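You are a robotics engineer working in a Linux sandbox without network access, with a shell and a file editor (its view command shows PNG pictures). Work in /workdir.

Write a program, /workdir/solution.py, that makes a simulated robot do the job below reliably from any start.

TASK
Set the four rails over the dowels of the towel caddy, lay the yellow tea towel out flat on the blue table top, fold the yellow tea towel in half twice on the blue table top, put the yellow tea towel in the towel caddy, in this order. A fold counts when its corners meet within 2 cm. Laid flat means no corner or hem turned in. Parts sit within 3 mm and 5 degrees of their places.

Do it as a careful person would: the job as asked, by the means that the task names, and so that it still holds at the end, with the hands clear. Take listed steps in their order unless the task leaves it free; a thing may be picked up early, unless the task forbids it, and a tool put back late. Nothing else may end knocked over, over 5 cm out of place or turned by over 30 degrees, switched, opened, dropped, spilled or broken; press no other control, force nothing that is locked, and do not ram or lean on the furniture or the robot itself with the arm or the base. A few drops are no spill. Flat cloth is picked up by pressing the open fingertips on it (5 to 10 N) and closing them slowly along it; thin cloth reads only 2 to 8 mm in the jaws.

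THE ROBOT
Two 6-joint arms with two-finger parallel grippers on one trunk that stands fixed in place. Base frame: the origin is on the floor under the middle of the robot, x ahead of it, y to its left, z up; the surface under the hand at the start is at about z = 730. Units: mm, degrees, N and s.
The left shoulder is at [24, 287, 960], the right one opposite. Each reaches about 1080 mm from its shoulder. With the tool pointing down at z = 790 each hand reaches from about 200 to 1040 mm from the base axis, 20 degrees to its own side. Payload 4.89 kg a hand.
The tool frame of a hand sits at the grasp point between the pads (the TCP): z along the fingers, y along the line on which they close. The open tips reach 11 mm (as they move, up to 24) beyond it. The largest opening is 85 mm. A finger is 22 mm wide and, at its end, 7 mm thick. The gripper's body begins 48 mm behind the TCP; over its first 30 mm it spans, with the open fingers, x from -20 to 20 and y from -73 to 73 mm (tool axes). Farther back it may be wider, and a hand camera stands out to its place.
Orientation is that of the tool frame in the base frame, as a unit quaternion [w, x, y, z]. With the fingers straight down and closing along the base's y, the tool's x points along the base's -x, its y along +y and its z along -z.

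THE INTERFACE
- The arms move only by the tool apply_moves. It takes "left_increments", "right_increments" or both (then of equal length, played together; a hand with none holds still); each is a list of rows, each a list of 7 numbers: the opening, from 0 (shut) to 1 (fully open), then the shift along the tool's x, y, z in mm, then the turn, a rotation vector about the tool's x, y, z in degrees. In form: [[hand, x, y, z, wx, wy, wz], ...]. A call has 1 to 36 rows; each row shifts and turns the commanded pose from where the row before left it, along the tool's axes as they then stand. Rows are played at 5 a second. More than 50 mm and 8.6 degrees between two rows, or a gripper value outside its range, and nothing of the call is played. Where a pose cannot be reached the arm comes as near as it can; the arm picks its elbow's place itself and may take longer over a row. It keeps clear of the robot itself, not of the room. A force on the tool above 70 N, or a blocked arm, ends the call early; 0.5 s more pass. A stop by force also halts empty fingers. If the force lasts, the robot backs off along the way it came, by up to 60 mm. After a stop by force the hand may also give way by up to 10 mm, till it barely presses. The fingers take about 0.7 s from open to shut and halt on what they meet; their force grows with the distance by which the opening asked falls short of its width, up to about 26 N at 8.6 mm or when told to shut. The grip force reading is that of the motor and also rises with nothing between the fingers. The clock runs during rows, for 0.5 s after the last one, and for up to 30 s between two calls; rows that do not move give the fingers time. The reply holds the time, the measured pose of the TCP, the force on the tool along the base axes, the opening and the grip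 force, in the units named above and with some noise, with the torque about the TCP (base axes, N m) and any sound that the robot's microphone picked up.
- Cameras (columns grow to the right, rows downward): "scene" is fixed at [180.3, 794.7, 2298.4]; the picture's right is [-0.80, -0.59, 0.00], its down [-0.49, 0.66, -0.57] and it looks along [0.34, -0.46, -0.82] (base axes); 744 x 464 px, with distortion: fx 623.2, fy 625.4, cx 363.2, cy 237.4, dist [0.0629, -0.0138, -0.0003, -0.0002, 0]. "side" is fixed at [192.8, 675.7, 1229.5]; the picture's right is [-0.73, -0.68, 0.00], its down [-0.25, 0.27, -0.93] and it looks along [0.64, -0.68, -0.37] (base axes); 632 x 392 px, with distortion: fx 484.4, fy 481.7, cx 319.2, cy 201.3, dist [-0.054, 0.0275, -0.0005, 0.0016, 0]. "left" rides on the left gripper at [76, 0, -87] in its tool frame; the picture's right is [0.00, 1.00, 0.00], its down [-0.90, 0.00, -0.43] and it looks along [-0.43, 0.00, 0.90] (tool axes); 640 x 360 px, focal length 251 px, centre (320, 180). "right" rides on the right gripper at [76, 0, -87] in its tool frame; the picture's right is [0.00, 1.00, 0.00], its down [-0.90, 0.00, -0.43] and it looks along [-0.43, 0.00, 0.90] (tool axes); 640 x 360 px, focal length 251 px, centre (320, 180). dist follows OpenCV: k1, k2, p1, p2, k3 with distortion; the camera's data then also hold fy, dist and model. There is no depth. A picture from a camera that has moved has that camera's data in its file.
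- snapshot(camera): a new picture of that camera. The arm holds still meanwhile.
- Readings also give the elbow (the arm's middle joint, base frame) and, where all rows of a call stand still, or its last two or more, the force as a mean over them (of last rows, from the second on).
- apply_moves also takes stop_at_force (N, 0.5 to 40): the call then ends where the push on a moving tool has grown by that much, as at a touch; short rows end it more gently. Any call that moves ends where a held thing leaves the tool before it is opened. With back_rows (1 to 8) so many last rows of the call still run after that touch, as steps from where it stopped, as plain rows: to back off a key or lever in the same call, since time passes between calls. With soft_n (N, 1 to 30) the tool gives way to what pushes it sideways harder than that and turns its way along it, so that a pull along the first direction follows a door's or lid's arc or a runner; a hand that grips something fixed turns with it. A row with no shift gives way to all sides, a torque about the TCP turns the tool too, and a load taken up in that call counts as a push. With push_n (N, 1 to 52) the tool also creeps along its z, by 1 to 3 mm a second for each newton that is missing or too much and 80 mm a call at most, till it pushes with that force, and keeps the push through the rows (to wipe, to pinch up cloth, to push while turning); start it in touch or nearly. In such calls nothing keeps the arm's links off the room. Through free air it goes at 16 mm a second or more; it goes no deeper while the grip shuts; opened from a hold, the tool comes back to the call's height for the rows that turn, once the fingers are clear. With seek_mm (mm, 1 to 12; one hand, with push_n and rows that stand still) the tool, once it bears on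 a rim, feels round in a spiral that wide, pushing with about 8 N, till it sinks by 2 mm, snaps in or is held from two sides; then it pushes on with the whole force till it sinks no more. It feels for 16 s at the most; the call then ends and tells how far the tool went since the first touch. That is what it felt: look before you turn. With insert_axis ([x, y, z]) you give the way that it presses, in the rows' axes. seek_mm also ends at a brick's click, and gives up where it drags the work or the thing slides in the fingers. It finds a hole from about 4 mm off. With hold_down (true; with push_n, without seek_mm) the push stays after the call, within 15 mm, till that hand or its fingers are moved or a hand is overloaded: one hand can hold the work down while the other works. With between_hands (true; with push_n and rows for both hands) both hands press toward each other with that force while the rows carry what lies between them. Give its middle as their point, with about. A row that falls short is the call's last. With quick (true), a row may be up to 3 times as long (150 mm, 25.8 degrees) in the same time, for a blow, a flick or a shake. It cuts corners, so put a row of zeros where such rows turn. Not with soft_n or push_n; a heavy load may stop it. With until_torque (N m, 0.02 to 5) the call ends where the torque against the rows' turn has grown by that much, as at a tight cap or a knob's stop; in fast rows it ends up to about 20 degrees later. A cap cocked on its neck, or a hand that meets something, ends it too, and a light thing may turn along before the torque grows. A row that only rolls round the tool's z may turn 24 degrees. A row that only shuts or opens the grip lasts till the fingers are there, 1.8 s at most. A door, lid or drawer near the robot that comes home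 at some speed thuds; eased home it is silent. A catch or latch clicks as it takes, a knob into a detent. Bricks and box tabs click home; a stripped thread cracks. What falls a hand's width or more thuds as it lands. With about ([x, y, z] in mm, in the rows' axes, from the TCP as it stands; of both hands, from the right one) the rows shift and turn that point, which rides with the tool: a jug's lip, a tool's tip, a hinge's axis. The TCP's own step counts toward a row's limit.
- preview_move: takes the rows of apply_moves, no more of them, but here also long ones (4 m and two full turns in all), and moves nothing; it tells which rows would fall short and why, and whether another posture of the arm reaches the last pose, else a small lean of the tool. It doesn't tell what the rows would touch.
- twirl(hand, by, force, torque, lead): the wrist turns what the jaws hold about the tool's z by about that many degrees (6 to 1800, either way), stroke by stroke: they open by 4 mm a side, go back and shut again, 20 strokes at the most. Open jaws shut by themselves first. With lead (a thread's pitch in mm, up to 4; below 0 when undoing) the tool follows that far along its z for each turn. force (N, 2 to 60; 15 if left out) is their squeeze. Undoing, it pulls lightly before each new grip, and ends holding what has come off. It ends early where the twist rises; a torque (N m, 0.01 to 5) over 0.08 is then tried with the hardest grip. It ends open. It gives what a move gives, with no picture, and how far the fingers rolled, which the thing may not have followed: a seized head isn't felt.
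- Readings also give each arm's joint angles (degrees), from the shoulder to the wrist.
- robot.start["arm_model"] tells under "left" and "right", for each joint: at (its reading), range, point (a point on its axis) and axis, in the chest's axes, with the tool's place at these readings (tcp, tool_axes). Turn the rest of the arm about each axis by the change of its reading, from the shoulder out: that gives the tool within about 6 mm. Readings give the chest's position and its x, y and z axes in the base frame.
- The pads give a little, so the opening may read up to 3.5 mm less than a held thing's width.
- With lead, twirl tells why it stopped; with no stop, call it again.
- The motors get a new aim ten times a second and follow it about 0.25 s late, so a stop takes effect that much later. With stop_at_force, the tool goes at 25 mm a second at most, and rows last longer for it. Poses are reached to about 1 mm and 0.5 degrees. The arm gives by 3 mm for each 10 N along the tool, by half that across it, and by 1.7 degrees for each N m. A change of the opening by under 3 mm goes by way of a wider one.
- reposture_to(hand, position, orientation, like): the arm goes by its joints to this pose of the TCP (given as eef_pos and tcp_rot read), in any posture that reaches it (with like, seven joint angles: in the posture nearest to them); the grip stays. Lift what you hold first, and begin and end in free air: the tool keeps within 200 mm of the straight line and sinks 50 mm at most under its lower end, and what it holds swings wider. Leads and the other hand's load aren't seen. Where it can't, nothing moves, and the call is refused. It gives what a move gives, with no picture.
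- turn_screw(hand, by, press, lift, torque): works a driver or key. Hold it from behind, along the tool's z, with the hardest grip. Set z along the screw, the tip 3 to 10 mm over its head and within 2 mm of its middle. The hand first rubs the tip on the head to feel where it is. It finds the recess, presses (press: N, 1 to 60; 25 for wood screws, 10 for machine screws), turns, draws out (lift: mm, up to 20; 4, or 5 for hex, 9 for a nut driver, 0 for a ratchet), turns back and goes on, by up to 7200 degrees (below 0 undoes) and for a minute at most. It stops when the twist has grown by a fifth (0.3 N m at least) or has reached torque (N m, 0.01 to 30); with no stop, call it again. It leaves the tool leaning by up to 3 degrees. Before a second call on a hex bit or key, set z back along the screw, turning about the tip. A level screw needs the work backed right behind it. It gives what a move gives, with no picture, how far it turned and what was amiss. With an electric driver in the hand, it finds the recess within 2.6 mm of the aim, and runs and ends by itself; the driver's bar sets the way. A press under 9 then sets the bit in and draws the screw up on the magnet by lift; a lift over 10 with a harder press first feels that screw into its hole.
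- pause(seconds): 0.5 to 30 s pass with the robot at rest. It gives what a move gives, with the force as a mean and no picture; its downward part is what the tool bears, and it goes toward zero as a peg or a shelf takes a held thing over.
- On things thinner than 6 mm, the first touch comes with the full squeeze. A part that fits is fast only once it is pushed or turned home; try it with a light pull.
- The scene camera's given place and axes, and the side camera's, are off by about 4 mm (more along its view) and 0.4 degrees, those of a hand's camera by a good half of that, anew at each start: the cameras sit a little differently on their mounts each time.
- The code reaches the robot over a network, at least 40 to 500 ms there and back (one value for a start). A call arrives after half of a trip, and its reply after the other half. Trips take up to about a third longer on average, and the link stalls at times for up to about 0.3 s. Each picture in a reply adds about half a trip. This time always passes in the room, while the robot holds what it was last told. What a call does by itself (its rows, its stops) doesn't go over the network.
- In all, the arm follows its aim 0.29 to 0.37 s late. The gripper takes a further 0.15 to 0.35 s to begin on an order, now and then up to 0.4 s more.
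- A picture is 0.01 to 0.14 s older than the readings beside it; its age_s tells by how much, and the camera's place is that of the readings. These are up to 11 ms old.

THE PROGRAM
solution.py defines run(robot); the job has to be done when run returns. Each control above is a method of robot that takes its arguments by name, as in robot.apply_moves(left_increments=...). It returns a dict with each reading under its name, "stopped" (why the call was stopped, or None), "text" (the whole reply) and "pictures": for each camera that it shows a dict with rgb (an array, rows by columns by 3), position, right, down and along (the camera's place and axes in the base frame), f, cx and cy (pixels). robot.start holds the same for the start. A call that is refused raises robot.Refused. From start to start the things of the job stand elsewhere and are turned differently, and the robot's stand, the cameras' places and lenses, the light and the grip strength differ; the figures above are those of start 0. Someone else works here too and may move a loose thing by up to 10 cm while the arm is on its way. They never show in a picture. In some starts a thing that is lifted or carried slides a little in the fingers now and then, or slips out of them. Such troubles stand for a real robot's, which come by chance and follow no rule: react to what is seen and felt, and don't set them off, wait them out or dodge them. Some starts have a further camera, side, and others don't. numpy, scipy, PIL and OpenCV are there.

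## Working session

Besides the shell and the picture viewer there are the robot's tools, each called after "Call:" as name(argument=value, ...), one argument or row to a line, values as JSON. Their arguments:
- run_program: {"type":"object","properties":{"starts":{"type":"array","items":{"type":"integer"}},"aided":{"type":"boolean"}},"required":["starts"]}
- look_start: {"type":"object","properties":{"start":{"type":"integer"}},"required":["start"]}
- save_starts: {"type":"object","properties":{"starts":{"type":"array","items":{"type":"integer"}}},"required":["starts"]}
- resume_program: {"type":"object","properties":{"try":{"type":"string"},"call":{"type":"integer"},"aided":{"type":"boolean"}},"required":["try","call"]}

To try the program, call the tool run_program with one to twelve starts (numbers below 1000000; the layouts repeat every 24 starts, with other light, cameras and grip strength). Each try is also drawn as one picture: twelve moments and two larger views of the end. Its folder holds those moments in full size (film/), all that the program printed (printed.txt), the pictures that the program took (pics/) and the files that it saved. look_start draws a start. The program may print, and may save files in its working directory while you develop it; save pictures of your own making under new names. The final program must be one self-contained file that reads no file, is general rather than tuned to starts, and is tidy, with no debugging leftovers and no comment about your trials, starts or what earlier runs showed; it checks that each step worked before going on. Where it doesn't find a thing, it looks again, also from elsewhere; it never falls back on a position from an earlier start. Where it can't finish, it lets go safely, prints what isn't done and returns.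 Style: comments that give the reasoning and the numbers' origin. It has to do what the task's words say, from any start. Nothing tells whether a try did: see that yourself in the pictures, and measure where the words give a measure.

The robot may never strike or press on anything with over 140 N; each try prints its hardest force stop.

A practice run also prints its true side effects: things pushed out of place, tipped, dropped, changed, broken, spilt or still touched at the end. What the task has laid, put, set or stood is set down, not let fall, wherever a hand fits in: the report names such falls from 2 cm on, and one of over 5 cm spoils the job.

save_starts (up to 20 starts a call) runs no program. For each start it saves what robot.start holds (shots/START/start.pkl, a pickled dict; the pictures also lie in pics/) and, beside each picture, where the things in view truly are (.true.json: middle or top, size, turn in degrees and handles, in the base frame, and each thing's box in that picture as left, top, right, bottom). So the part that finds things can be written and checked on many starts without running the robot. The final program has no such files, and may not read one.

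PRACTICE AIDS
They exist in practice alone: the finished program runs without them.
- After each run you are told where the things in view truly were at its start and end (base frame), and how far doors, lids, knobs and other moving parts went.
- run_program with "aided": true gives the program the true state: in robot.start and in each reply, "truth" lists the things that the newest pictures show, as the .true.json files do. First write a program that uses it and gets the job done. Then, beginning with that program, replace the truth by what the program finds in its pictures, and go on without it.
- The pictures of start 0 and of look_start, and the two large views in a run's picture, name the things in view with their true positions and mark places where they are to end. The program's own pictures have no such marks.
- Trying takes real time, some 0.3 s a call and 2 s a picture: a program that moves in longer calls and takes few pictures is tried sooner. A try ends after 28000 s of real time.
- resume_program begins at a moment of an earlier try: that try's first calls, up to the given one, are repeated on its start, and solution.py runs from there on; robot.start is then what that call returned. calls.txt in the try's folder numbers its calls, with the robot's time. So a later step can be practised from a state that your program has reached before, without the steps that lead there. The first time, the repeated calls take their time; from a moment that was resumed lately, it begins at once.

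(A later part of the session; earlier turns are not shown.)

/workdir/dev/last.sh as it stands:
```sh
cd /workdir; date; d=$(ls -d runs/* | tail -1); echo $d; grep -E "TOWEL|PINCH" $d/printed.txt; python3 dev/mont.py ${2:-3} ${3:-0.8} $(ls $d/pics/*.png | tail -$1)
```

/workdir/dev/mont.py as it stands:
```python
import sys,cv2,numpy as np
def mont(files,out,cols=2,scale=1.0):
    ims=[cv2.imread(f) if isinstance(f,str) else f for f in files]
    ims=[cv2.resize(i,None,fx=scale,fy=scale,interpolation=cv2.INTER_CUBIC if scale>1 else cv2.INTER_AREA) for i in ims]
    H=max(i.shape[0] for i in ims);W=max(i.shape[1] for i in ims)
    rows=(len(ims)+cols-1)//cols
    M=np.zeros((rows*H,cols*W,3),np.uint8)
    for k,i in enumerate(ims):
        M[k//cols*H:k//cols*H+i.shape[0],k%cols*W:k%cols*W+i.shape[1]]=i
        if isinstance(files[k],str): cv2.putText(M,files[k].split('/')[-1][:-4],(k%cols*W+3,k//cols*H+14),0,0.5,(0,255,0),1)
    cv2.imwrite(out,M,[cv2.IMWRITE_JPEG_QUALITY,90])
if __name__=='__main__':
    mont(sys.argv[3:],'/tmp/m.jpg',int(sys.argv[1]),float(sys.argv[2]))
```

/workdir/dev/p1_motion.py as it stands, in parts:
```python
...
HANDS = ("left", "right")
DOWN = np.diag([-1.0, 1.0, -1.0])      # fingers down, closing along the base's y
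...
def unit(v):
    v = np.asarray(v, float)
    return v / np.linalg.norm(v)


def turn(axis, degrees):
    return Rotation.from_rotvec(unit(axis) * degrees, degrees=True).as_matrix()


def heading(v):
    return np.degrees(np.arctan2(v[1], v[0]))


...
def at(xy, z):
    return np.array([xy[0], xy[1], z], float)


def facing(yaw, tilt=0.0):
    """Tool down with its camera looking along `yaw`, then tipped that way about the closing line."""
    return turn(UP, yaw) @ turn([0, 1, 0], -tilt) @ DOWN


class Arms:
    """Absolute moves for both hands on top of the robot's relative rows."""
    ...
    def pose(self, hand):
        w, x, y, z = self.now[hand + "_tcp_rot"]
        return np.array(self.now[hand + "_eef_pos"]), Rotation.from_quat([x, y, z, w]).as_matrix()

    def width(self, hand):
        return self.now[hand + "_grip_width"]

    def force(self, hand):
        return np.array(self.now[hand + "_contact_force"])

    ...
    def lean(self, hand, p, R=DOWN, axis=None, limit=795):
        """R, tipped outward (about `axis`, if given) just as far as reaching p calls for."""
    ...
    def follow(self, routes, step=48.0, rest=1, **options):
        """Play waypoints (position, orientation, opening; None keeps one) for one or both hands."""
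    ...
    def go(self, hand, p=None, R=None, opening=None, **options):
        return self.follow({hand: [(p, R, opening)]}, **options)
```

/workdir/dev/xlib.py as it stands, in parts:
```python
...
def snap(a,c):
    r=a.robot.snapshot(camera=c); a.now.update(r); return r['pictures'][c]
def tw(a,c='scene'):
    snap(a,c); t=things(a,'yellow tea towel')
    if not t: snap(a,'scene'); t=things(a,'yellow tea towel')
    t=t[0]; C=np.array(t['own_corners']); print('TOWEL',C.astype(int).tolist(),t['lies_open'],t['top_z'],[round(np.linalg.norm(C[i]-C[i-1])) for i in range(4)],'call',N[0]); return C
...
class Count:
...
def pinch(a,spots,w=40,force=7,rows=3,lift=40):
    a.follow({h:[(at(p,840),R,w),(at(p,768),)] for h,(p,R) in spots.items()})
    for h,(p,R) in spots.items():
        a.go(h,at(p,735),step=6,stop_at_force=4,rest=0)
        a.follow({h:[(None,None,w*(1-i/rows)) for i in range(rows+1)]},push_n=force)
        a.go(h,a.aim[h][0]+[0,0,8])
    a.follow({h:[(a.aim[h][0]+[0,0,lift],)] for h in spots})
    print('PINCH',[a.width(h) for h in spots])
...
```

Call:
resume_program(
  try="runs/007_start0",
  call=75,
  aided=true,
)

```text
start 0: the program crashed; ended at 236 s after 33 calls; force stops 0; side effects: tc towel is still touched; picture: runs/008_start0/film.png
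truly, at the start (base frame, mm): caddy rail middle [716.0, -274.0, 750.0], turned -1.0 degrees; caddy rail middle [779.0, -322.0, 750.0], turned -6.0 degrees; caddy rail middle [769.0, -376.0, 750.0], turned -2.0 degrees; caddy rail middle [830.0, -499.0, 750.0], turned -11.0 degrees; yellow tea towel middle [858.0, 268.0, 754.0], its own corners [[905.0, 352.0, 733.0], [953.0, 243.0, 733.0], [889.0, 237.0, 793.0], [831.0, 342.0, 754.0]], 21% lying open; blue table top top [860.0, 10.0, 730.0], turned -90.0 degrees; towel caddy top [785.0, -125.0, 742.0], turned -90.0 degrees; towel caddy middle [785.0, -125.0, 743.0], turned -90.0 degrees
truly, at the end (base frame, mm): caddy rail middle [716.0, -274.0, 750.0], turned -1.0 degrees; caddy rail middle [779.0, -322.0, 750.0], turned -6.0 degrees; caddy rail middle [769.0, -376.0, 750.0], turned -2.0 degrees; caddy rail middle [830.0, -499.0, 750.0], turned -11.0 degrees; yellow tea towel middle [753.0, 299.0, 732.0], its own corners [[856.0, 64.0, 735.0], [821.0, 546.0, 732.0], [818.0, 548.0, 731.0], [854.0, 59.0, 736.0]], 51% lying open; blue table top top [860.0, 10.0, 730.0], turned -90.0 degrees; towel caddy top [785.0, -125.0, 742.0], turned -90.0 degrees; towel caddy middle [785.0, -125.0, 743.0], turned -90.0 degrees; caddy leaflet middle [1049.0, -196.0, 870.0], turned -89.0 degrees
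TOWEL [[628, 20, 733], [585, 489, 743], [928, 537, 731], [978, 46, 740]] 0.99 745.0 [351, 471, 347, 494] call 1
TOWEL [[631, 53, 732], [599, 509, 742], [942, 563, 731], [978, 70, 740]] 0.97 744.0 [348, 457, 347, 494] call 11
TOWEL [[631, 53, 732], [599, 509, 742], [942, 563, 731], [978, 70, 740]] 0.97 744.0 [348, 457, 347, 494] call 13
PINCH [2.5, 2.4]
TOWEL [[639, 62, 774], [609, 500, 784], [922, 561, 731], [955, 69, 740]] 0.93 784.0 [318, 439, 323, 493] call 22
TOWEL [[520, 49, 781], [489, 488, 791], [801, 546, 731], [833, 54, 740]] 0.92 791.0 [316, 440, 323, 493] call 25
TOWEL [[817, 66, 754], [789, 532, 763], [816, 550, 731], [852, 59, 740]] 0.5 763.0 [38, 467, 46, 492] call 28
TOWEL [[809, 73, 767], [801, 534, 757], [818, 548, 731], [852, 60, 740]] 0.51 767.0 [52, 461, 34, 489] call 32
Traceback (most recent call last):
  File "solution.py", line 189, in run
    a.follow({h:[(at(Q[h]+u*45,762),),(at(Q[h]+u*45,850),)] for h in HANDS},step=15)
    ~~~~~~~~^^^^^^^^^^^^^^^^^^^^^^^^^^^^^^^^^^^^^^^^^^^^^^^^^^^^^^^^^^^^^^^^^^^^^^^^
  File "solution.py", line 129, in follow
    raise Trouble([line for line in reply["text"].split("\n") if "out of reach" in line][0])
<run_path>.Trouble: right hand out of reach, approached as far as the arm can: row 3 (row 3: joint 3 at its end (1 is at the shoulder); short by 13.0 mm and 0.0 degrees)
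```

```bash
cd /workdir; sh dev/last.sh 12 >/dev/null; ls runs/008_start0
```

```text
calls.txt
film
film.png
moves.log
pics
printed.txt
solution.py
```

View /tmp/m.jpg

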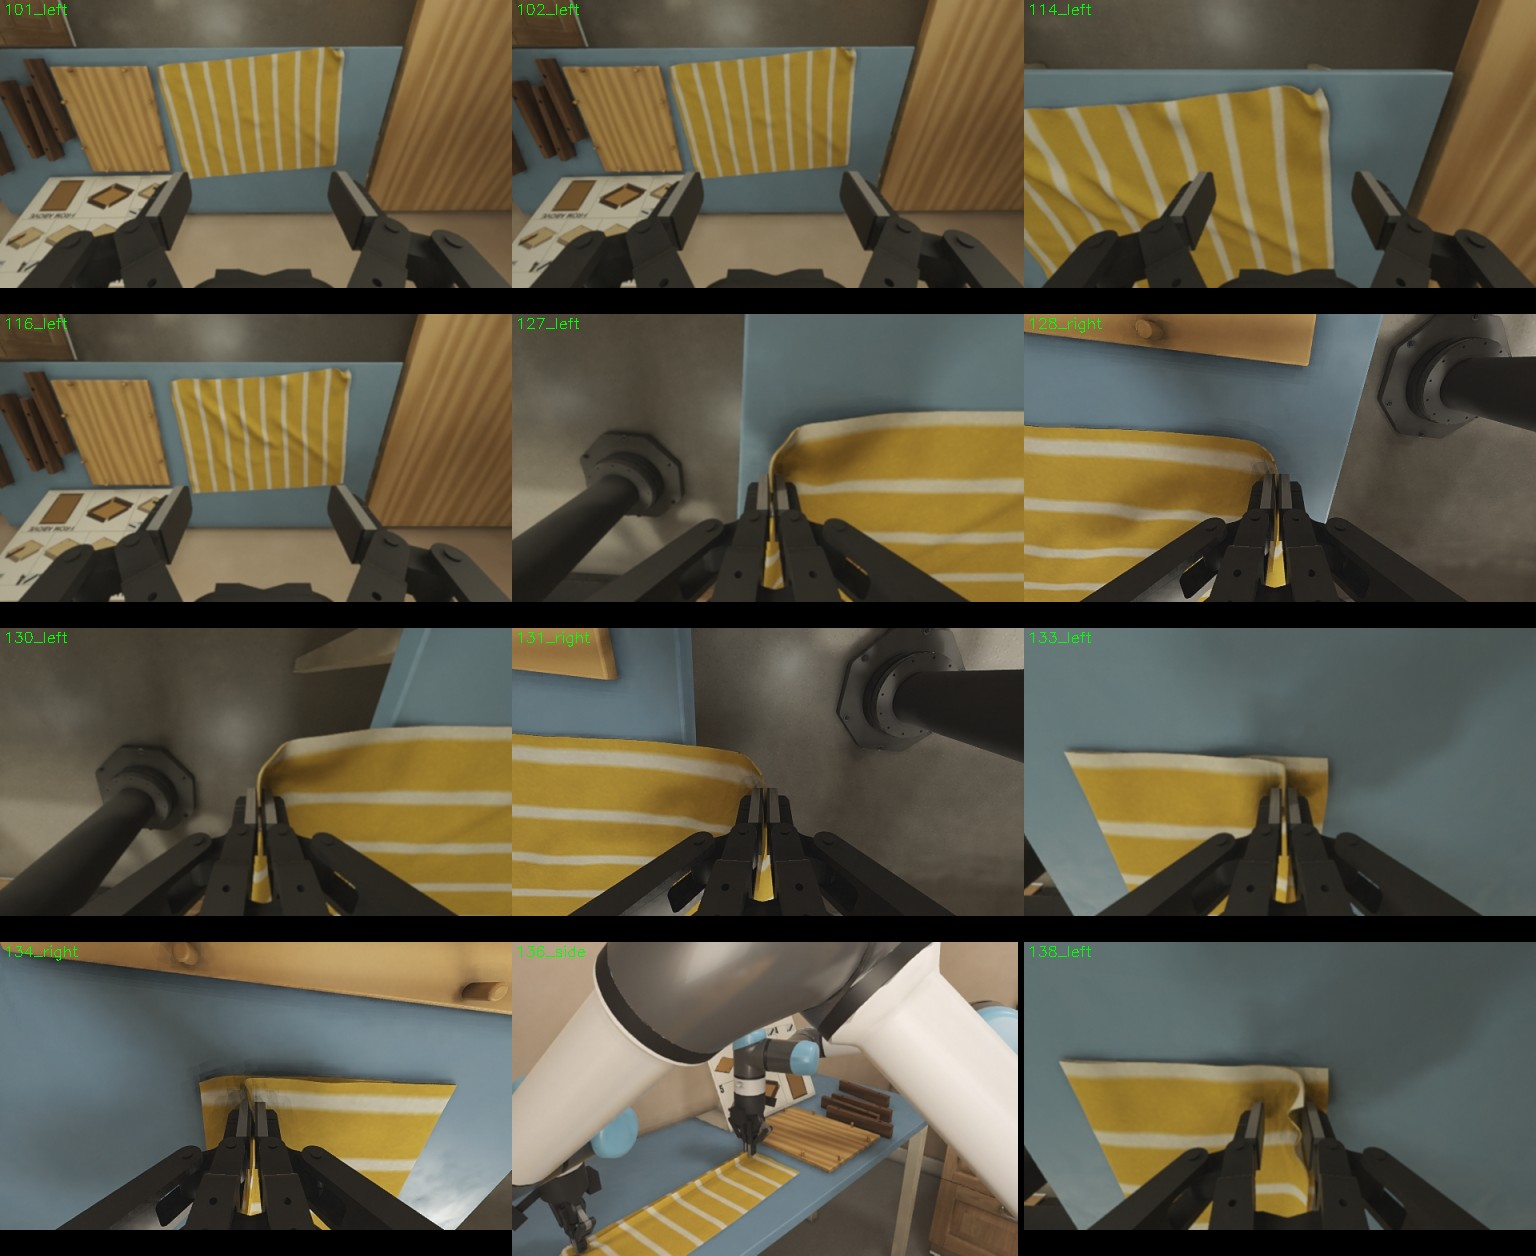

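```bash
cd /workdir; tail -1 runs/008_start0/calls.txt; cat > dev/ex7.py <<'E'
def run(robot):
    a=Arms(Count(robot)); y0=-1
    a.opening={h:25 for h in HANDS}
    a.follow({h:[(a.aim[h][0]+[-10,0,100],)] for h in HANDS})
    a.follow({'right':[([560,y0-330,1000],DOWN)],'left':[([620,y0+300,1000],DOWN,85)]})
    C=tw(a,'left')
    r=(C[0]+C[3])[:2]/2; l=(C[1]+C[2])[:2]/2
    v=unit(l-r); u=np.array([v[1],-v[0]])
    P=l-u*80-v*12; Q=r-u*80+v*25; R=facing(heading(u))
    pinch(a,{'left':(P,R)},w=45,lift=25); tw(a,'left')
    a.follow({'left':[(at(P+(Q-P)*f,z),) for f,z in((0.2,880),(0.5,940),(0.8,850),(1,767))]},step=25)
    tw(a,'left'); snap(a,'side')
    a.go('left',opening=25)
    a.follow({'left':[(at(Q-v*35,764),),(at(Q-v*35,850),)]},step=15)
    a.go('left',[600,y0+200,900],DOWN,85); C=tw(a,'left')
    a.go('left',[560,y0+500,1000],DOWN,85)
    P=r-u*80+v*14
    pinch(a,{'right':(P,R)},w=50,lift=25); tw(a,'right')
    a.follow({'right':[(at(P+v*120,980),),(at(P+v*150,1070),)]},step=25); tw(a,'side')
    R=facing(-90)
    a.go('right',[880,-125,1070],a.lean('right',[880,-125,1070],R),step=25); tw(a,'side')
    a.go('right',[880,-125,995],step=25); tw(a,'side')
    a.go('right',[690,-125,782],R,step=20); tw(a,'side')
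    a.go('right',opening=25); a.go('right',[680,-125,782]);a.go('right',[680,-125,900],DOWN); tw(a,'right')
E
cat dev/p1_motion.py dev/xlib.py dev/ex7.py > solution.py
```

```text
108 235.8 s apply_moves
```

Call:
resume_program(
  try="runs/008_start0",
  call=108,
  aided=true,
)

```text
start 0: the program crashed; ended at 294 s after 24 calls; force stops 0; side effects: tc towel is still touched; picture: runs/009_start0/film.png
truly, at the start (base frame, mm): caddy rail middle [716.0, -274.0, 750.0], turned -1.0 degrees; caddy rail middle [779.0, -322.0, 750.0], turned -6.0 degrees; caddy rail middle [769.0, -376.0, 750.0], turned -2.0 degrees; caddy rail middle [830.0, -499.0, 750.0], turned -11.0 degrees; yellow tea towel middle [858.0, 268.0, 754.0], its own corners [[905.0, 352.0, 733.0], [953.0, 243.0, 733.0], [889.0, 237.0, 793.0], [831.0, 342.0, 754.0]], 21% lying open; blue table top top [860.0, 10.0, 730.0], turned -90.0 degrees; towel caddy top [785.0, -125.0, 742.0], turned -90.0 degrees; towel caddy middle [785.0, -125.0, 743.0], turned -90.0 degrees
truly, at the end (base frame, mm): caddy rail middle [716.0, -274.0, 750.0], turned -1.0 degrees; caddy rail middle [779.0, -322.0, 750.0], turned -6.0 degrees; caddy rail middle [769.0, -376.0, 750.0], turned -2.0 degrees; caddy rail middle [830.0, -499.0, 750.0], turned -11.0 degrees; yellow tea towel middle [760.0, 172.0, 790.0], its own corners [[841.0, 126.0, 850.0], [828.0, 107.0, 838.0], [830.0, 107.0, 854.0], [848.0, 56.0, 739.0]], 19% lying open; blue table top top [860.0, 10.0, 730.0], turned -90.0 degrees; towel caddy top [785.0, -125.0, 742.0], turned -90.0 degrees; towel caddy middle [785.0, -125.0, 743.0], turned -90.0 degrees; caddy leaflet middle [1049.0, -196.0, 870.0], turned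 -89.0 degrees
TOWEL [[856, 64, 735], [819, 543, 735], [818, 548, 731], [854, 59, 736]] 0.51 743.0 [5, 480, 6, 490] call 3
PINCH [3.6]
TOWEL [[852, 83, 735], [790, 551, 754], [794, 556, 737], [849, 78, 735]] 0.48 788.0 [6, 472, 18, 481] call 9
TOWEL [[851, 69, 733], [831, 110, 758], [805, 128, 735], [850, 65, 732]] 0.25 783.0 [4, 52, 39, 77] call 11
TOWEL [[853, 65, 732], [857, 41, 742], [858, 50, 757], [851, 61, 731]] 0.28 757.0 [5, 26, 18, 29] call 16
PINCH [2.9]
TOWEL [[848, 57, 732], [839, 29, 739], [839, 34, 747], [847, 54, 731]] 0.24 778.0 [3, 30, 9, 27] call 23
Traceback (most recent call last):
  File "solution.py", line 188, in run
    a.follow({'right':[(at(P+v*120,980),),(at(P+v*150,1070),)]},step=25); tw(a,'side')
    ~~~~~~~~^^^^^^^^^^^^^^^^^^^^^^^^^^^^^^^^^^^^^^^^^^^^^^^^^^^^^^^^^^^^
  File "solution.py", line 129, in follow
    raise Trouble([line for line in reply["text"].split("\n") if "out of reach" in line][0])
<run_path>.Trouble: right hand out of reach, approached as far as the arm can: row 7 (row 7: joint 3 at its end (1 is at the shoulder); short by 17.0 mm and 0.0 degrees)
```

```bash
cd /workdir; sh dev/last.sh 11 >/dev/null
```

```text
(no output)
```

View /tmp/m.jpg

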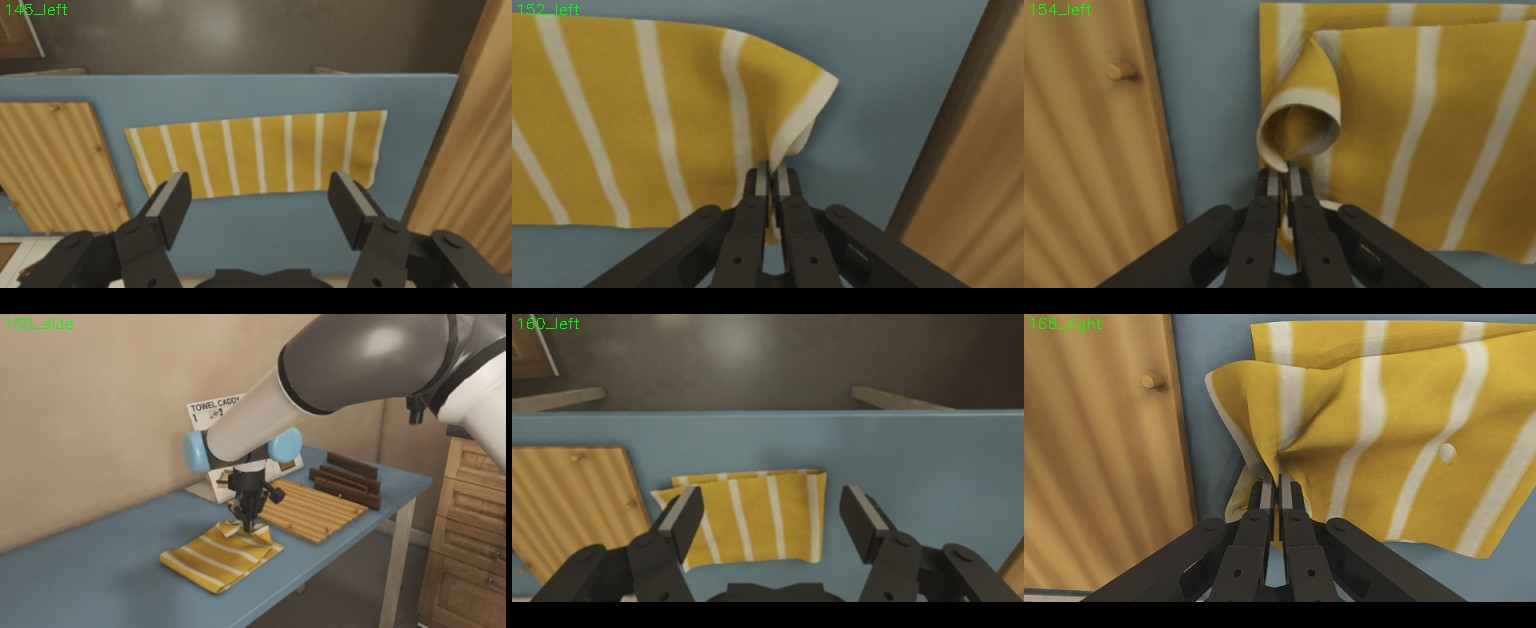

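```bash
cd /workdir; cat > dev/ex8.py <<'E'
def run(robot):
    a=Arms(Count(robot)); y0=-1
    a.opening={h:25 for h in HANDS}
    a.follow({h:[(a.aim[h][0]+[-10,0,100],)] for h in HANDS})
    a.follow({'right':[([560,y0-330,1000],DOWN)],'left':[([620,y0+300,1000],DOWN,85)]})
    C=tw(a,'left')
    r=(C[0]+C[3])[:2]/2; l=(C[1]+C[2])[:2]/2
    v=unit(l-r); u=np.array([v[1],-v[0]])
    bite=22; w=36
    P=l-u*85-v*(bite-w/2); Q=r-u*85+v*28; R=facing(heading(u))
    pinch(a,{'left':(P,R)},w=w,lift=25); tw(a,'left')
    a.follow({'left':[(at(P+(Q-P)*f,z),) for f,z in((0.2,880),(0.5,940))]},step=25);tw(a,'side')
    a.follow({'left':[(at(P+(Q-P)*f,z),) for f,z in((0.8,850),(1,767))]},step=25)
    tw(a,'left'); snap(a,'side')
    a.go('left',opening=25)
    a.follow({'left':[(at(Q-v*35,764),),(at(Q-v*35,850),)]},step=15)
    a.go('left',[640,y0+180,850],DOWN,85); C=tw(a,'left'); snap(a,'side')
    bite=28; w=44
    P=(l+r)/2-u*85-v*(bite-w/2)
    pinch(a,{'left':(P,R)},w=w,lift=25); tw(a,'left')
    a.follow({'left':[(at(P-v*100,920),),(at(P-v*170,1070),)]},step=25); tw(a,'side')
    R=facing(-90)
    a.go('left',[860,50,1070],a.lean('left',[860,50,1070],R),step=25); tw(a,'side')
    a.go('left',[860,-125,1070],a.lean('left',[860,-125,1070],R),step=25)
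    a.go('left',[860,-125,995],step=25); tw(a,'side')
    a.go('left',[690,-125,782],R,step=20); tw(a,'side')
    a.go('left',opening=25); a.go('left',[680,-125,782]);a.go('left',[680,-125,900],DOWN); tw(a,'left')
E
cat dev/p1_motion.py dev/xlib.py dev/ex8.py > solution.py
```

```text
(no output)
```

Call:
resume_program(
  try="runs/008_start0",
  call=108,
  aided=true,
)

```text
start 0: the program ran to its end; ended at 311 s after 38 calls; force stops 0; side effects: none; picture: runs/010_start0/film.png
truly, at the start (base frame, mm): caddy rail middle [716.0, -274.0, 750.0], turned -1.0 degrees; caddy rail middle [779.0, -322.0, 750.0], turned -6.0 degrees; caddy rail middle [769.0, -376.0, 750.0], turned -2.0 degrees; caddy rail middle [830.0, -499.0, 750.0], turned -11.0 degrees; yellow tea towel middle [858.0, 268.0, 754.0], its own corners [[905.0, 352.0, 733.0], [953.0, 243.0, 733.0], [889.0, 237.0, 793.0], [831.0, 342.0, 754.0]], 21% lying open; blue table top top [860.0, 10.0, 730.0], turned -90.0 degrees; towel caddy top [785.0, -125.0, 742.0], turned -90.0 degrees; towel caddy middle [785.0, -125.0, 743.0], turned -90.0 degrees
truly, at the end (base frame, mm): caddy rail middle [716.0, -274.0, 750.0], turned -1.0 degrees; caddy rail middle [779.0, -322.0, 750.0], turned -6.0 degrees; caddy rail middle [769.0, -376.0, 750.0], turned -2.0 degrees; caddy rail middle [830.0, -499.0, 750.0], turned -11.0 degrees; yellow tea towel middle [777.0, -138.0, 756.0], its own corners [[866.0, -226.0, 743.0], [889.0, -197.0, 743.0], [760.0, -217.0, 743.0], [910.0, -158.0, 746.0]], 24% lying open; blue table top top [860.0, 10.0, 730.0], turned -90.0 degrees; towel caddy top [785.0, -125.0, 742.0], turned -90.0 degrees; towel caddy middle [785.0, -125.0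, 743.0], turned -90.0 degrees; caddy leaflet middle [1049.0, -196.0, 870.0], turned -89.0 degrees
TOWEL [[856, 64, 735], [819, 543, 735], [818, 548, 731], [854, 59, 736]] 0.51 743.0 [5, 480, 6, 490] call 3
PINCH [2.3]
TOWEL [[853, 85, 735], [790, 560, 734], [827, 571, 731], [851, 80, 736]] 0.5 773.0 [5, 479, 39, 492] call 9
TOWEL [[853, 85, 735], [801, 341, 890], [810, 429, 731], [851, 80, 736]] 0.34 926.0 [5, 304, 182, 351] call 11
TOWEL [[853, 76, 734], [825, 127, 747], [821, 312, 750], [850, 70, 734]] 0.29 766.0 [7, 60, 185, 244] call 13
TOWEL [[852, 74, 734], [808, 126, 737], [814, 289, 749], [850, 69, 734]] 0.28 765.0 [5, 68, 164, 223] call 18
PINCH [3.5]
TOWEL [[854, 92, 734], [807, 148, 737], [819, 298, 772], [852, 87, 734]] 0.26 788.0 [5, 73, 154, 217] call 25
TOWEL [[861, 146, 820], [833, 103, 823], [871, 155, 890], [785, 110, 776]] 0.08 1069.0 [95, 51, 93, 150] call 27
TOWEL [[866, -40, 823], [859, -17, 828], [798, -46, 892], [889, 29, 778]] 0.08 1072.0 [86, 25, 93, 164] call 29
TOWEL [[848, -215, 759], [864, -208, 761], [808, -215, 818], [895, -191, 743]] 0.09 1001.0 [55, 18, 80, 117] call 32
TOWEL [[866, -226, 743], [889, -197, 743], [760, -217, 743], [909, -158, 747]] 0.23 785.0 [81, 37, 131, 160] call 34
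TOWEL [[866, -226, 743], [889, -197, 743], [760, -217, 743], [910, -158, 746]] 0.24 783.0 [81, 37, 131, 161] call 38
```

```bash
cd /workdir; sh dev/last.sh 12 >/dev/null
```

```text
(no output)
```

View /tmp/m.jpg

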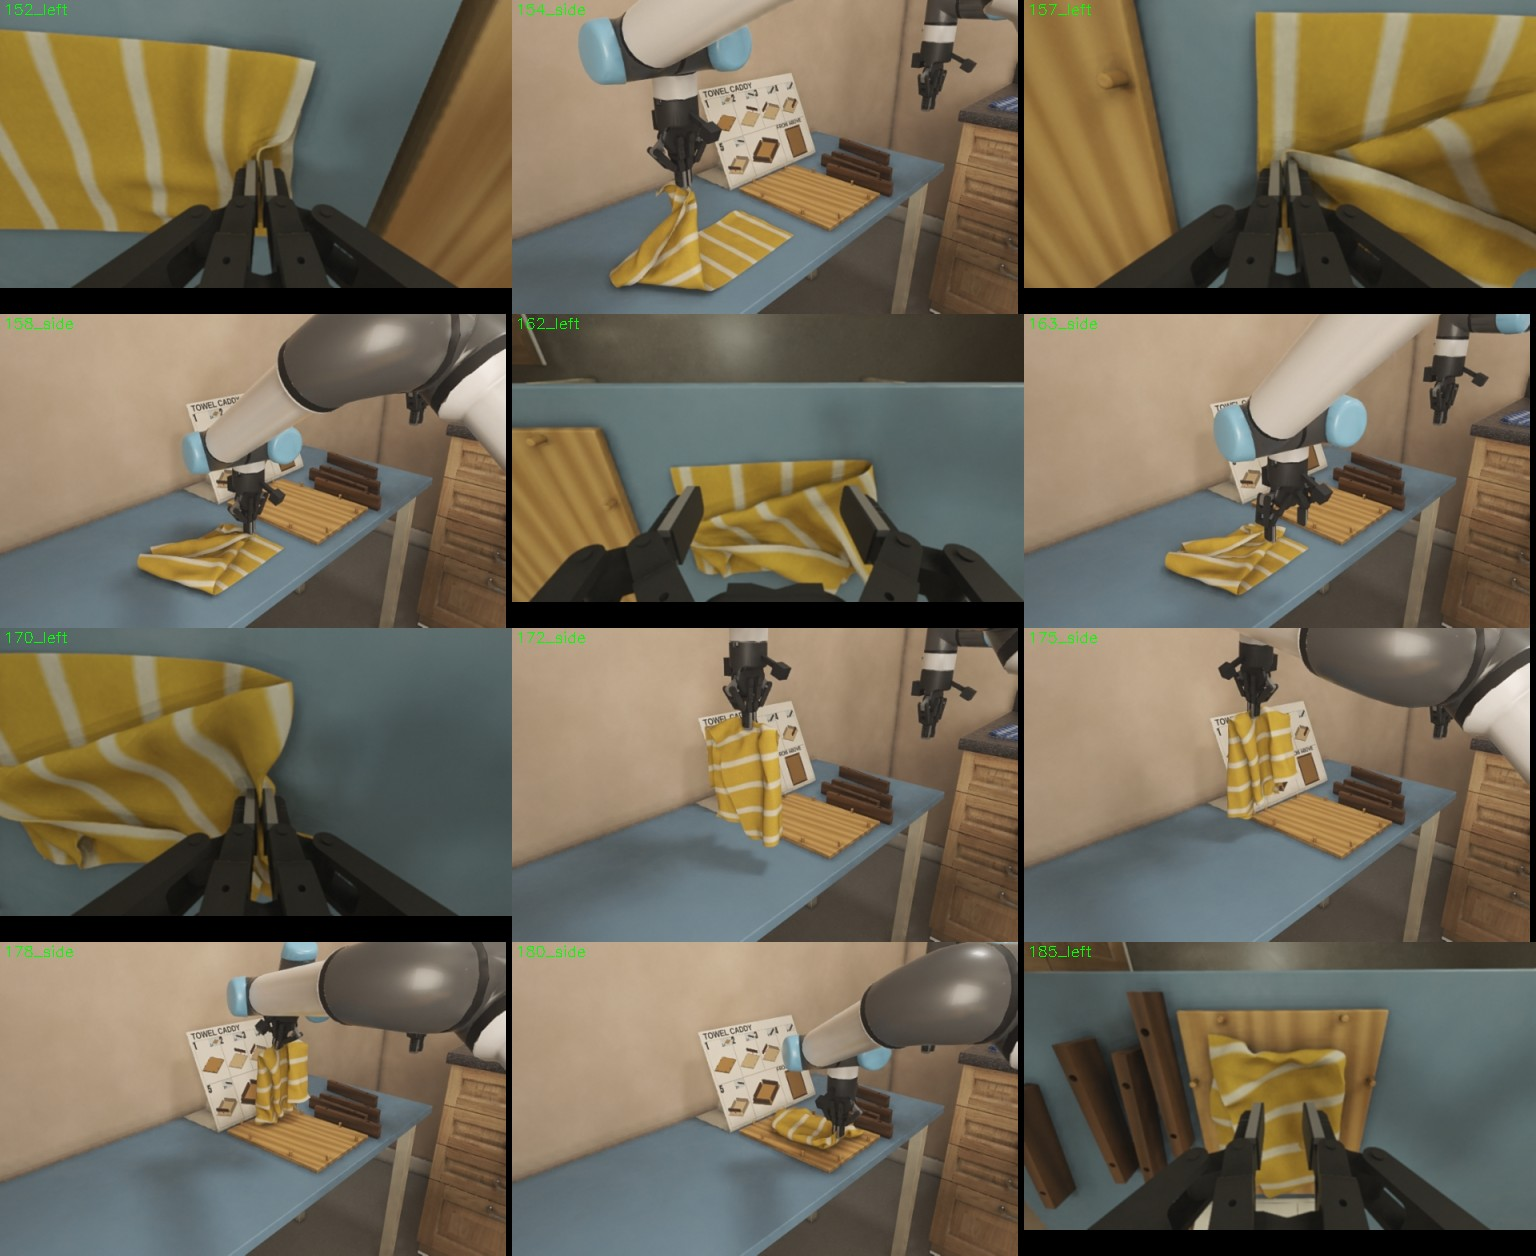

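```bash
cd /workdir; cat >> dev/xlib.py <<'E'
def hem_pinch(a,h,E,v,bite,w,rise,force=7,rows=3,yaw=None,lift=30,end=None):
    """E hem point, v outward unit; inner finger `rise` higher than the outer."""
    u=np.array([v[1],-v[0]]); R0=facing(heading(u) if yaw is None else yaw)
    def RR(w): return turn([u[0],u[1],0],-np.degrees(np.arcsin(rise/(max(w,end or w0)+7))))@R0
    w0=w
    R=RR(w); P=at(E-v*(bite-w/2),0)-R[:,2]*20*[1,1,0]
    a.follow({h:[(at(P,820),R,w),(at(P,766),)]})
    a.go(h,at(P,735),step=6,stop_at_force=4,rest=0)
    a.follow({h:[(None,None,w)]*2},push_n=force,rest=3)
    print('  touch z',a.pose(h)[0][2],'F',a.force(h),'torque',np.array(a.now[h+'_torque'])[:2]@u)
    a.follow({h:[(None,RR(w*(1-i/rows)),w*(1-i/rows)) for i in range(1,rows+1)]},push_n=force)
    z=a.pose(h)[0]; w1=a.width(h)
    a.go(h,a.aim[h][0]+[0,0,lift],R0)
    print('PINCH',(bite,w,rise,force),z,w1,a.width(h))
    return P[:2]
E
cat > dev/ex9.py <<'E'
def run(robot):
    a=Arms(Count(robot)); y0=-1
    a.opening={h:25 for h in HANDS}
    a.follow({h:[(a.aim[h][0]+[-10,0,100],)] for h in HANDS})
    a.follow({'right':[([560,y0-330,1000],DOWN)],'left':[([620,y0+300,1000],DOWN,85)]})
    for bite,w,rise,f,end in ((24,30,2.5,7,10),(24,30,4,7,None),(24,30,2,15,None),(30,36,3,10,15)):
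        C=tw(a,'scene')
        r=(C[0]+C[3])[:2]/2; l=(C[1]+C[2])[:2]/2
        v=unit(l-r); u=np.array([v[1],-v[0]])
        P=hem_pinch(a,'left',l-u*85,v,bite,w,rise,f,end=end,lift=50); tw(a,'left')
        a.go('left',at(P+v*10,765)); a.go('left',opening=25)
        a.follow({'left':[(at(P+v*50,760),),(at(P+v*50,830),)]},step=15); snap(a,'left')
E
cat dev/p1_motion.py dev/xlib.py dev/ex9.py > solution.py
```

```text
(no output)
```

Call:
resume_program(
  try="runs/008_start0",
  call=108,
  aided=true,
)

```text
start 0: the program crashed; ended at 303 s after 30 calls; force stops 0; side effects: none; picture: runs/011_start0/film.png
truly, at the start (base frame, mm): caddy rail middle [716.0, -274.0, 750.0], turned -1.0 degrees; caddy rail middle [779.0, -322.0, 750.0], turned -6.0 degrees; caddy rail middle [769.0, -376.0, 750.0], turned -2.0 degrees; caddy rail middle [830.0, -499.0, 750.0], turned -11.0 degrees; yellow tea towel middle [858.0, 268.0, 754.0], its own corners [[905.0, 352.0, 733.0], [953.0, 243.0, 733.0], [889.0, 237.0, 793.0], [831.0, 342.0, 754.0]], 21% lying open; blue table top top [860.0, 10.0, 730.0], turned -90.0 degrees; towel caddy top [785.0, -125.0, 742.0], turned -90.0 degrees; towel caddy middle [785.0, -125.0, 743.0], turned -90.0 degrees
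truly, at the end (base frame, mm): caddy rail middle [716.0, -274.0, 750.0], turned -1.0 degrees; caddy rail middle [779.0, -322.0, 750.0], turned -6.0 degrees; caddy rail middle [769.0, -376.0, 750.0], turned -2.0 degrees; caddy rail middle [830.0, -499.0, 750.0], turned -11.0 degrees; yellow tea towel middle [747.0, 380.0, 732.0], its own corners [[845.0, 145.0, 735.0], [795.0, 614.0, 732.0], [823.0, 623.0, 731.0], [843.0, 139.0, 736.0]], 51% lying open; blue table top top [860.0, 10.0, 730.0], turned -90.0 degrees; towel caddy top [785.0, -125.0, 742.0], turned -90.0 degrees; towel caddy middle [785.0, -125.0, 743.0], turned -90.0 degrees
TOWEL [[856, 64, 735], [819, 543, 735], [818, 548, 731], [854, 59, 736]] 0.51 743.0 [5, 480, 6, 490] call 3
  touch z 755.7 F [-0.6  0.9  6.7] torque 0.1318878950019254
PINCH (24, 30, 2.5, 7) [736.1 530.9 756.2] 3.2 2.7
TOWEL [[853, 83, 735], [782, 559, 739], [821, 564, 731], [850, 78, 736]] 0.49 792.0 [6, 481, 40, 487] call 9
TOWEL [[849, 111, 735], [796, 582, 732], [823, 588, 731], [847, 105, 736]] 0.5 749.0 [6, 474, 28, 484] call 14
  touch z 755.4 F [-1.2 -1.   6.8] torque 0.14276424372639968
PINCH (24, 30, 4, 7) [726.  571.8 755.8] 3.3 2.8
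TOWEL [[847, 124, 735], [777, 591, 750], [824, 603, 731], [845, 119, 736]] 0.49 796.0 [5, 472, 52, 484] call 20
TOWEL [[845, 145, 735], [791, 615, 732], [824, 623, 731], [843, 139, 736]] 0.51 747.0 [6, 473, 34, 484] call 25
  touch z 755.5 F [-1.   2.6 13.9] torque 0.26229401269736846
Traceback (most recent call last):
  File "solution.py", line 194, in run
    P=hem_pinch(a,'left',l-u*85,v,bite,w,rise,f,end=end,lift=50); tw(a,'left')
  File "solution.py", line 182, in hem_pinch
    a.go(h,a.aim[h][0]+[0,0,lift],R0)
    ~~~~^^^^^^^^^^^^^^^^^^^^^^^^^^^^^
  File "solution.py", line 137, in go
    return self.follow({hand: [(p, R, opening)]}, **options)
           ~~~~~~~~~~~^^^^^^^^^^^^^^^^^^^^^^^^^^^^^^^^^^^^^^
  File "solution.py", line 131, in follow
    raise Slipped(why)
<run_path>.Slipped: stopped in row 3 (left hand): the held thing left the tool; the commanded pose is now the measured one
```

```bash
cd /workdir; d=$(ls -d runs/* | tail -1); python3 dev/mont.py 4 0.65 $(ls $d/pics/*left.png | tail -8)
```

```text
(no output)
```

View /tmp/m.jpg

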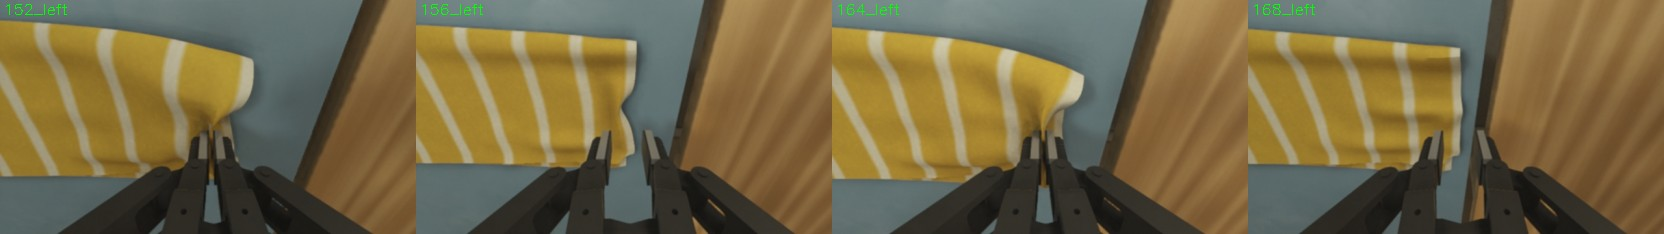

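```bash
cd /workdir; cat > dev/ex10.py <<'E'
def run(robot):
    a=Arms(Count(robot)); y0=-1
    a.opening={h:25 for h in HANDS}
    a.follow({h:[(a.aim[h][0]+[-10,0,100],)] for h in HANDS})
    a.follow({'right':[([560,y0-330,1000],DOWN)],'left':[([620,y0+300,1000],DOWN,85)]})
    a.go('left',[700,650-40,800],DOWN,0); a.go('left',[700,610,735],step=6,stop_at_force=4,rest=0); a.go('left',push_n=7,rest=4); print('table',a.pose('left')[0]); a.go('left',[700,610,830])
    for k,(bite,w,f) in enumerate(((45,55,7),(45,55,7),(60,70,7),(55,42,7),(75,62,7),(38,46,7))):
        C=tw(a,'scene')
        r=(C[0]+C[3])[:2]/2; l=(C[1]+C[2])[:2]/2
        v=unit(l-r); u=np.array([v[1],-v[0]]); yaw=heading(u)
        E=l-u*85
        if k%2: E,v=r-u*85,-v
        try: P=hem_pinch(a,'left',E,v,bite,w,0,f,yaw=yaw,lift=110)
        except Slipped: print('SLIP'); a.go('left',a.aim['left'][0]+[0,0,80]); continue
        tw(a,'left')
        a.go('left',at(P+v*10,765)); a.go('left',opening=25)
        a.follow({'left':[(at(P+v*65,760),),(at(P+v*65,830),)]},step=15); snap(a,'left')
E
cat dev/p1_motion.py dev/xlib.py dev/ex10.py > solution.py
```

```text
(no output)
```

Call:
resume_program(
  try="runs/008_start0",
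  call=108,
  aided=true,
)

```text
start 0: the program ran to its end; ended at 385 s after 72 calls; force stops 0; side effects: none; picture: runs/012_start0/film.png
truly, at the start (base frame, mm): caddy rail middle [716.0, -274.0, 750.0], turned -1.0 degrees; caddy rail middle [779.0, -322.0, 750.0], turned -6.0 degrees; caddy rail middle [769.0, -376.0, 750.0], turned -2.0 degrees; caddy rail middle [830.0, -499.0, 750.0], turned -11.0 degrees; yellow tea towel middle [858.0, 268.0, 754.0], its own corners [[905.0, 352.0, 733.0], [953.0, 243.0, 733.0], [889.0, 237.0, 793.0], [831.0, 342.0, 754.0]], 21% lying open; blue table top top [860.0, 10.0, 730.0], turned -90.0 degrees; towel caddy top [785.0, -125.0, 742.0], turned -90.0 degrees; towel caddy middle [785.0, -125.0, 743.0], turned -90.0 degrees
truly, at the end (base frame, mm): caddy rail middle [716.0, -274.0, 750.0], turned -1.0 degrees; caddy rail middle [779.0, -322.0, 750.0], turned -6.0 degrees; caddy rail middle [769.0, -376.0, 750.0], turned -2.0 degrees; caddy rail middle [830.0, -499.0, 750.0], turned -11.0 degrees; yellow tea towel middle [734.0, 343.0, 734.0], its own corners [[799.0, 104.0, 733.0], [793.0, 586.0, 733.0], [807.0, 589.0, 731.0], [825.0, 102.0, 740.0]], 49% lying open; blue table top top [860.0, 10.0, 730.0], turned -90.0 degrees; towel caddy top [785.0, -125.0, 742.0], turned -90.0 degrees; towel caddy middle [785.0, -125.0, 743.0], turned -90.0 degrees; caddy leaflet middle [1049.0, -196.0, 870.0], turned -89.0 degrees
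table [700.  610.1 753.8]
TOWEL [[856, 64, 735], [819, 543, 735], [818, 548, 731], [854, 59, 736]] 0.51 743.0 [5, 480, 6, 490] call 7
  touch z 751.3 F [ 0.2 -0.8  7.1] torque -0.22934875375481273
PINCH (45, 55, 0, 7) [735.1 522.  756. ] 4.9 4.9
TOWEL [[852, 124, 735], [792, 567, 835], [788, 562, 818], [849, 119, 736]] 0.44 861.0 [6, 458, 18, 455] call 13
TOWEL [[851, 129, 735], [798, 609, 733], [806, 615, 731], [849, 124, 736]] 0.5 758.0 [5, 483, 10, 493] call 18
  touch z 751.2 F [ 0.2 -0.2  6. ] torque -0.17715892380698567
PINCH (45, 55, 0, 7) [764.3 134.3 756.1] 6.0 5.5
TOWEL [[845, 122, 853], [810, 556, 733], [815, 562, 731], [839, 115, 848]] 0.45 857.0 [10, 452, 8, 463] call 24
TOWEL [[851, 66, 737], [812, 543, 733], [817, 548, 731], [849, 61, 739]] 0.51 743.0 [6, 479, 7, 488] call 29
  touch z 747.2 F [-0.5 -1.3  6.6] torque -0.2692706535200526
PINCH (60, 70, 0, 7) [731.5 513.5 756.2] 8.5 8.0
TOWEL [[846, 130, 737], [779, 560, 829], [764, 560, 811], [844, 125, 739]] 0.42 870.0 [6, 445, 23, 448] call 35
TOWEL [[845, 158, 737], [776, 635, 731], [794, 638, 731], [843, 153, 739]] 0.49 773.0 [6, 482, 18, 488] call 40
  touch z 754.3 F [-1.3  0.8  9.1] torque 0.04719307537761926
PINCH (55, 42, 0, 7) [755.2 178.9 756.8] 6.5 2.2
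TOWEL [[827, 146, 811], [795, 599, 731], [813, 596, 731], [854, 122, 739]] 0.47 856.0 [81, 461, 18, 476] call 46
TOWEL [[831, 91, 732], [794, 575, 731], [812, 573, 731], [862, 99, 739]] 0.51 751.0 [33, 485, 18, 477] call 51
  touch z 750.3 F [1.1 1.1 6.4] torque 0.1683988727764246
PINCH (75, 62, 0, 7) [724.2 522.6 756.5] 3.3 3.3
TOWEL [[827, 146, 732], [769, 559, 834], [793, 569, 805], [856, 154, 740]] 0.42 871.0 [31, 429, 39, 425] call 57
TOWEL [[828, 163, 733], [780, 631, 732], [800, 597, 731], [854, 169, 740]] 0.48 771.0 [28, 470, 39, 431] call 62
  touch z 753.0 F [-1.4  0.5  7.4] torque -0.14588809029844566
PINCH (38, 46, 0, 7) [755.5 171.6 756. ] 4.3 3.8
TOWEL [[794, 130, 802], [794, 587, 733], [808, 590, 731], [794, 106, 746]] 0.43 883.0 [61, 462, 14, 484] call 68
```

```bash
cd /workdir; d=$(ls -d runs/* | tail -1); python3 dev/mont.py 4 0.65 $(ls $d/pics/*left.png | tail -12)
```

```text
(no output)
```

View /tmp/m.jpg

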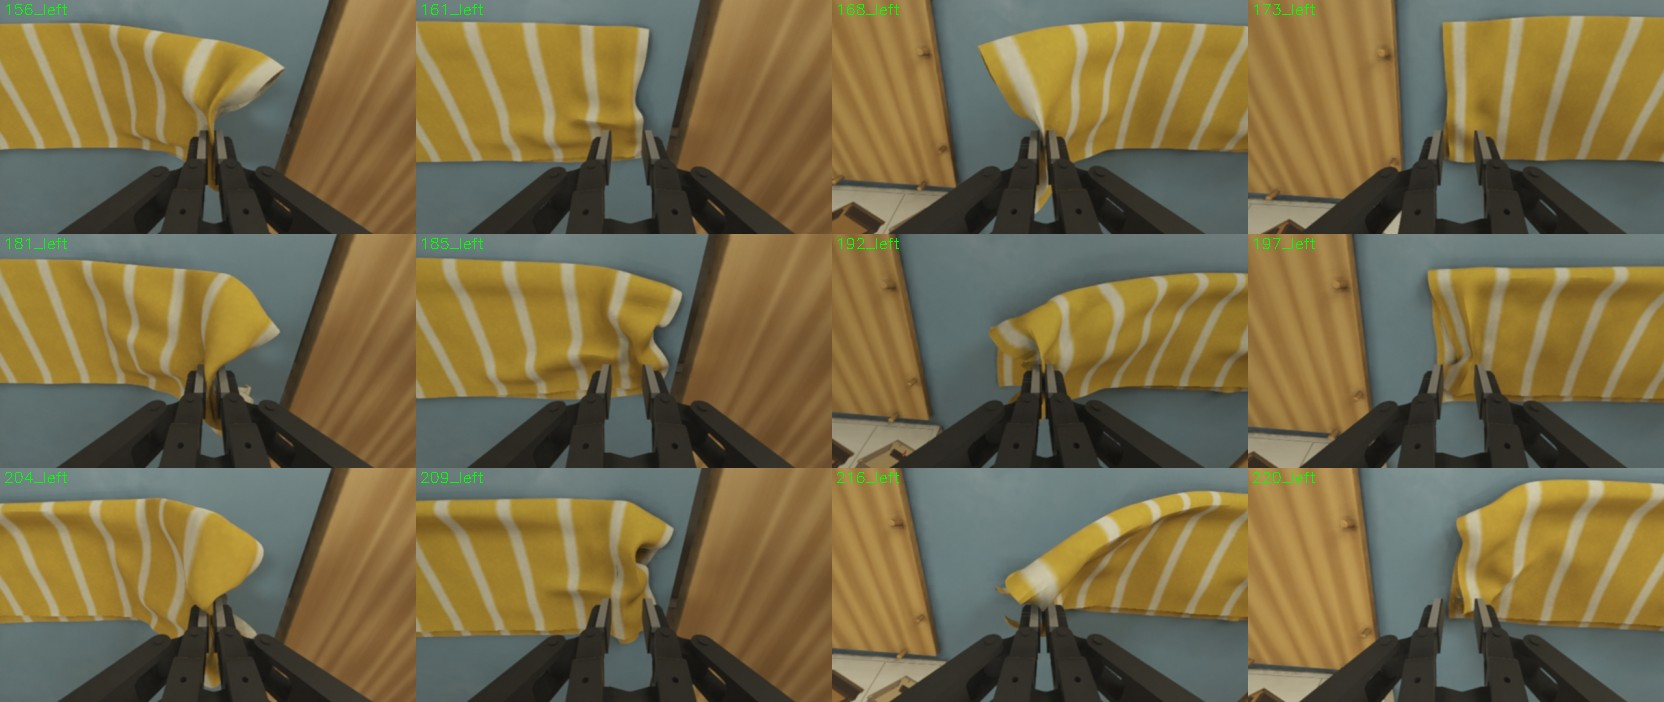

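```bash
cd /workdir; cat > dev/ex11.py <<'E'
def run(robot):
    a=Arms(Count(robot)); y0=-1
    a.opening={h:25 for h in HANDS}
    a.follow({h:[(a.aim[h][0]+[-10,0,100],)] for h in HANDS})
    a.follow({'right':[([560,y0-330,1000],DOWN)],'left':[([620,y0+300,1000],DOWN,85)]})
    C=tw(a,'scene')
    r=(C[0]+C[3])[:2]/2; l=(C[1]+C[2])[:2]/2
    v=unit(l-r); u=np.array([v[1],-v[0]]); yaw=heading(u)
    P=hem_pinch(a,'left',l-u*85,v,46,55,0,7,yaw=yaw,lift=20)
    C=tw(a,'scene'); r=(C[0]+C[3])[:2]/2
    Q=r-u*85+v*48
    a.follow({'left':[(at(P+(Q-P)*f,z),) for f,z in((0.15,860),(0.5,930))]},step=25);tw(a,'side')
    a.follow({'left':[(at(P+(Q-P)*f,z),) for f,z in((0.8,850),(1,768))]},step=25)
    tw(a,'left'); snap(a,'side')
    a.go('left',opening=25);tw(a,'left')
    a.follow({'left':[(at(Q-v*55,764),),(at(Q-v*55,850),)]},step=15)
    a.go('left',[640,y0+200,880],DOWN,85); C=tw(a,'left'); snap(a,'side')
    r=C[:,:2].mean(0)
    P=hem_pinch(a,'left',r+v*246-u*85,v,52,62,0,7,yaw=yaw,lift=30); tw(a,'left')
    a.follow({'left':[(at(P-v*40,900),),(at(P-v*130,1020),)]},step=25); tw(a,'side')
    R=facing(-90)
    a.go('left',[860,50,1040],a.lean('left',[860,50,1040],R),step=25)
    a.go('left',[860,-125,1040],a.lean('left',[860,-125,1040],R),step=25); tw(a,'side')
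    a.go('left',[870,-125,965],step=25)
    a.go('left',[710,-125,782],R,step=20); tw(a,'side')
    a.go('left',opening=25); a.go('left',[680,-125,778]);a.go('left',[680,-125,900],DOWN); tw(a,'left')
E
cat dev/p1_motion.py dev/xlib.py dev/ex11.py > solution.py
```

```text
(no output)
```

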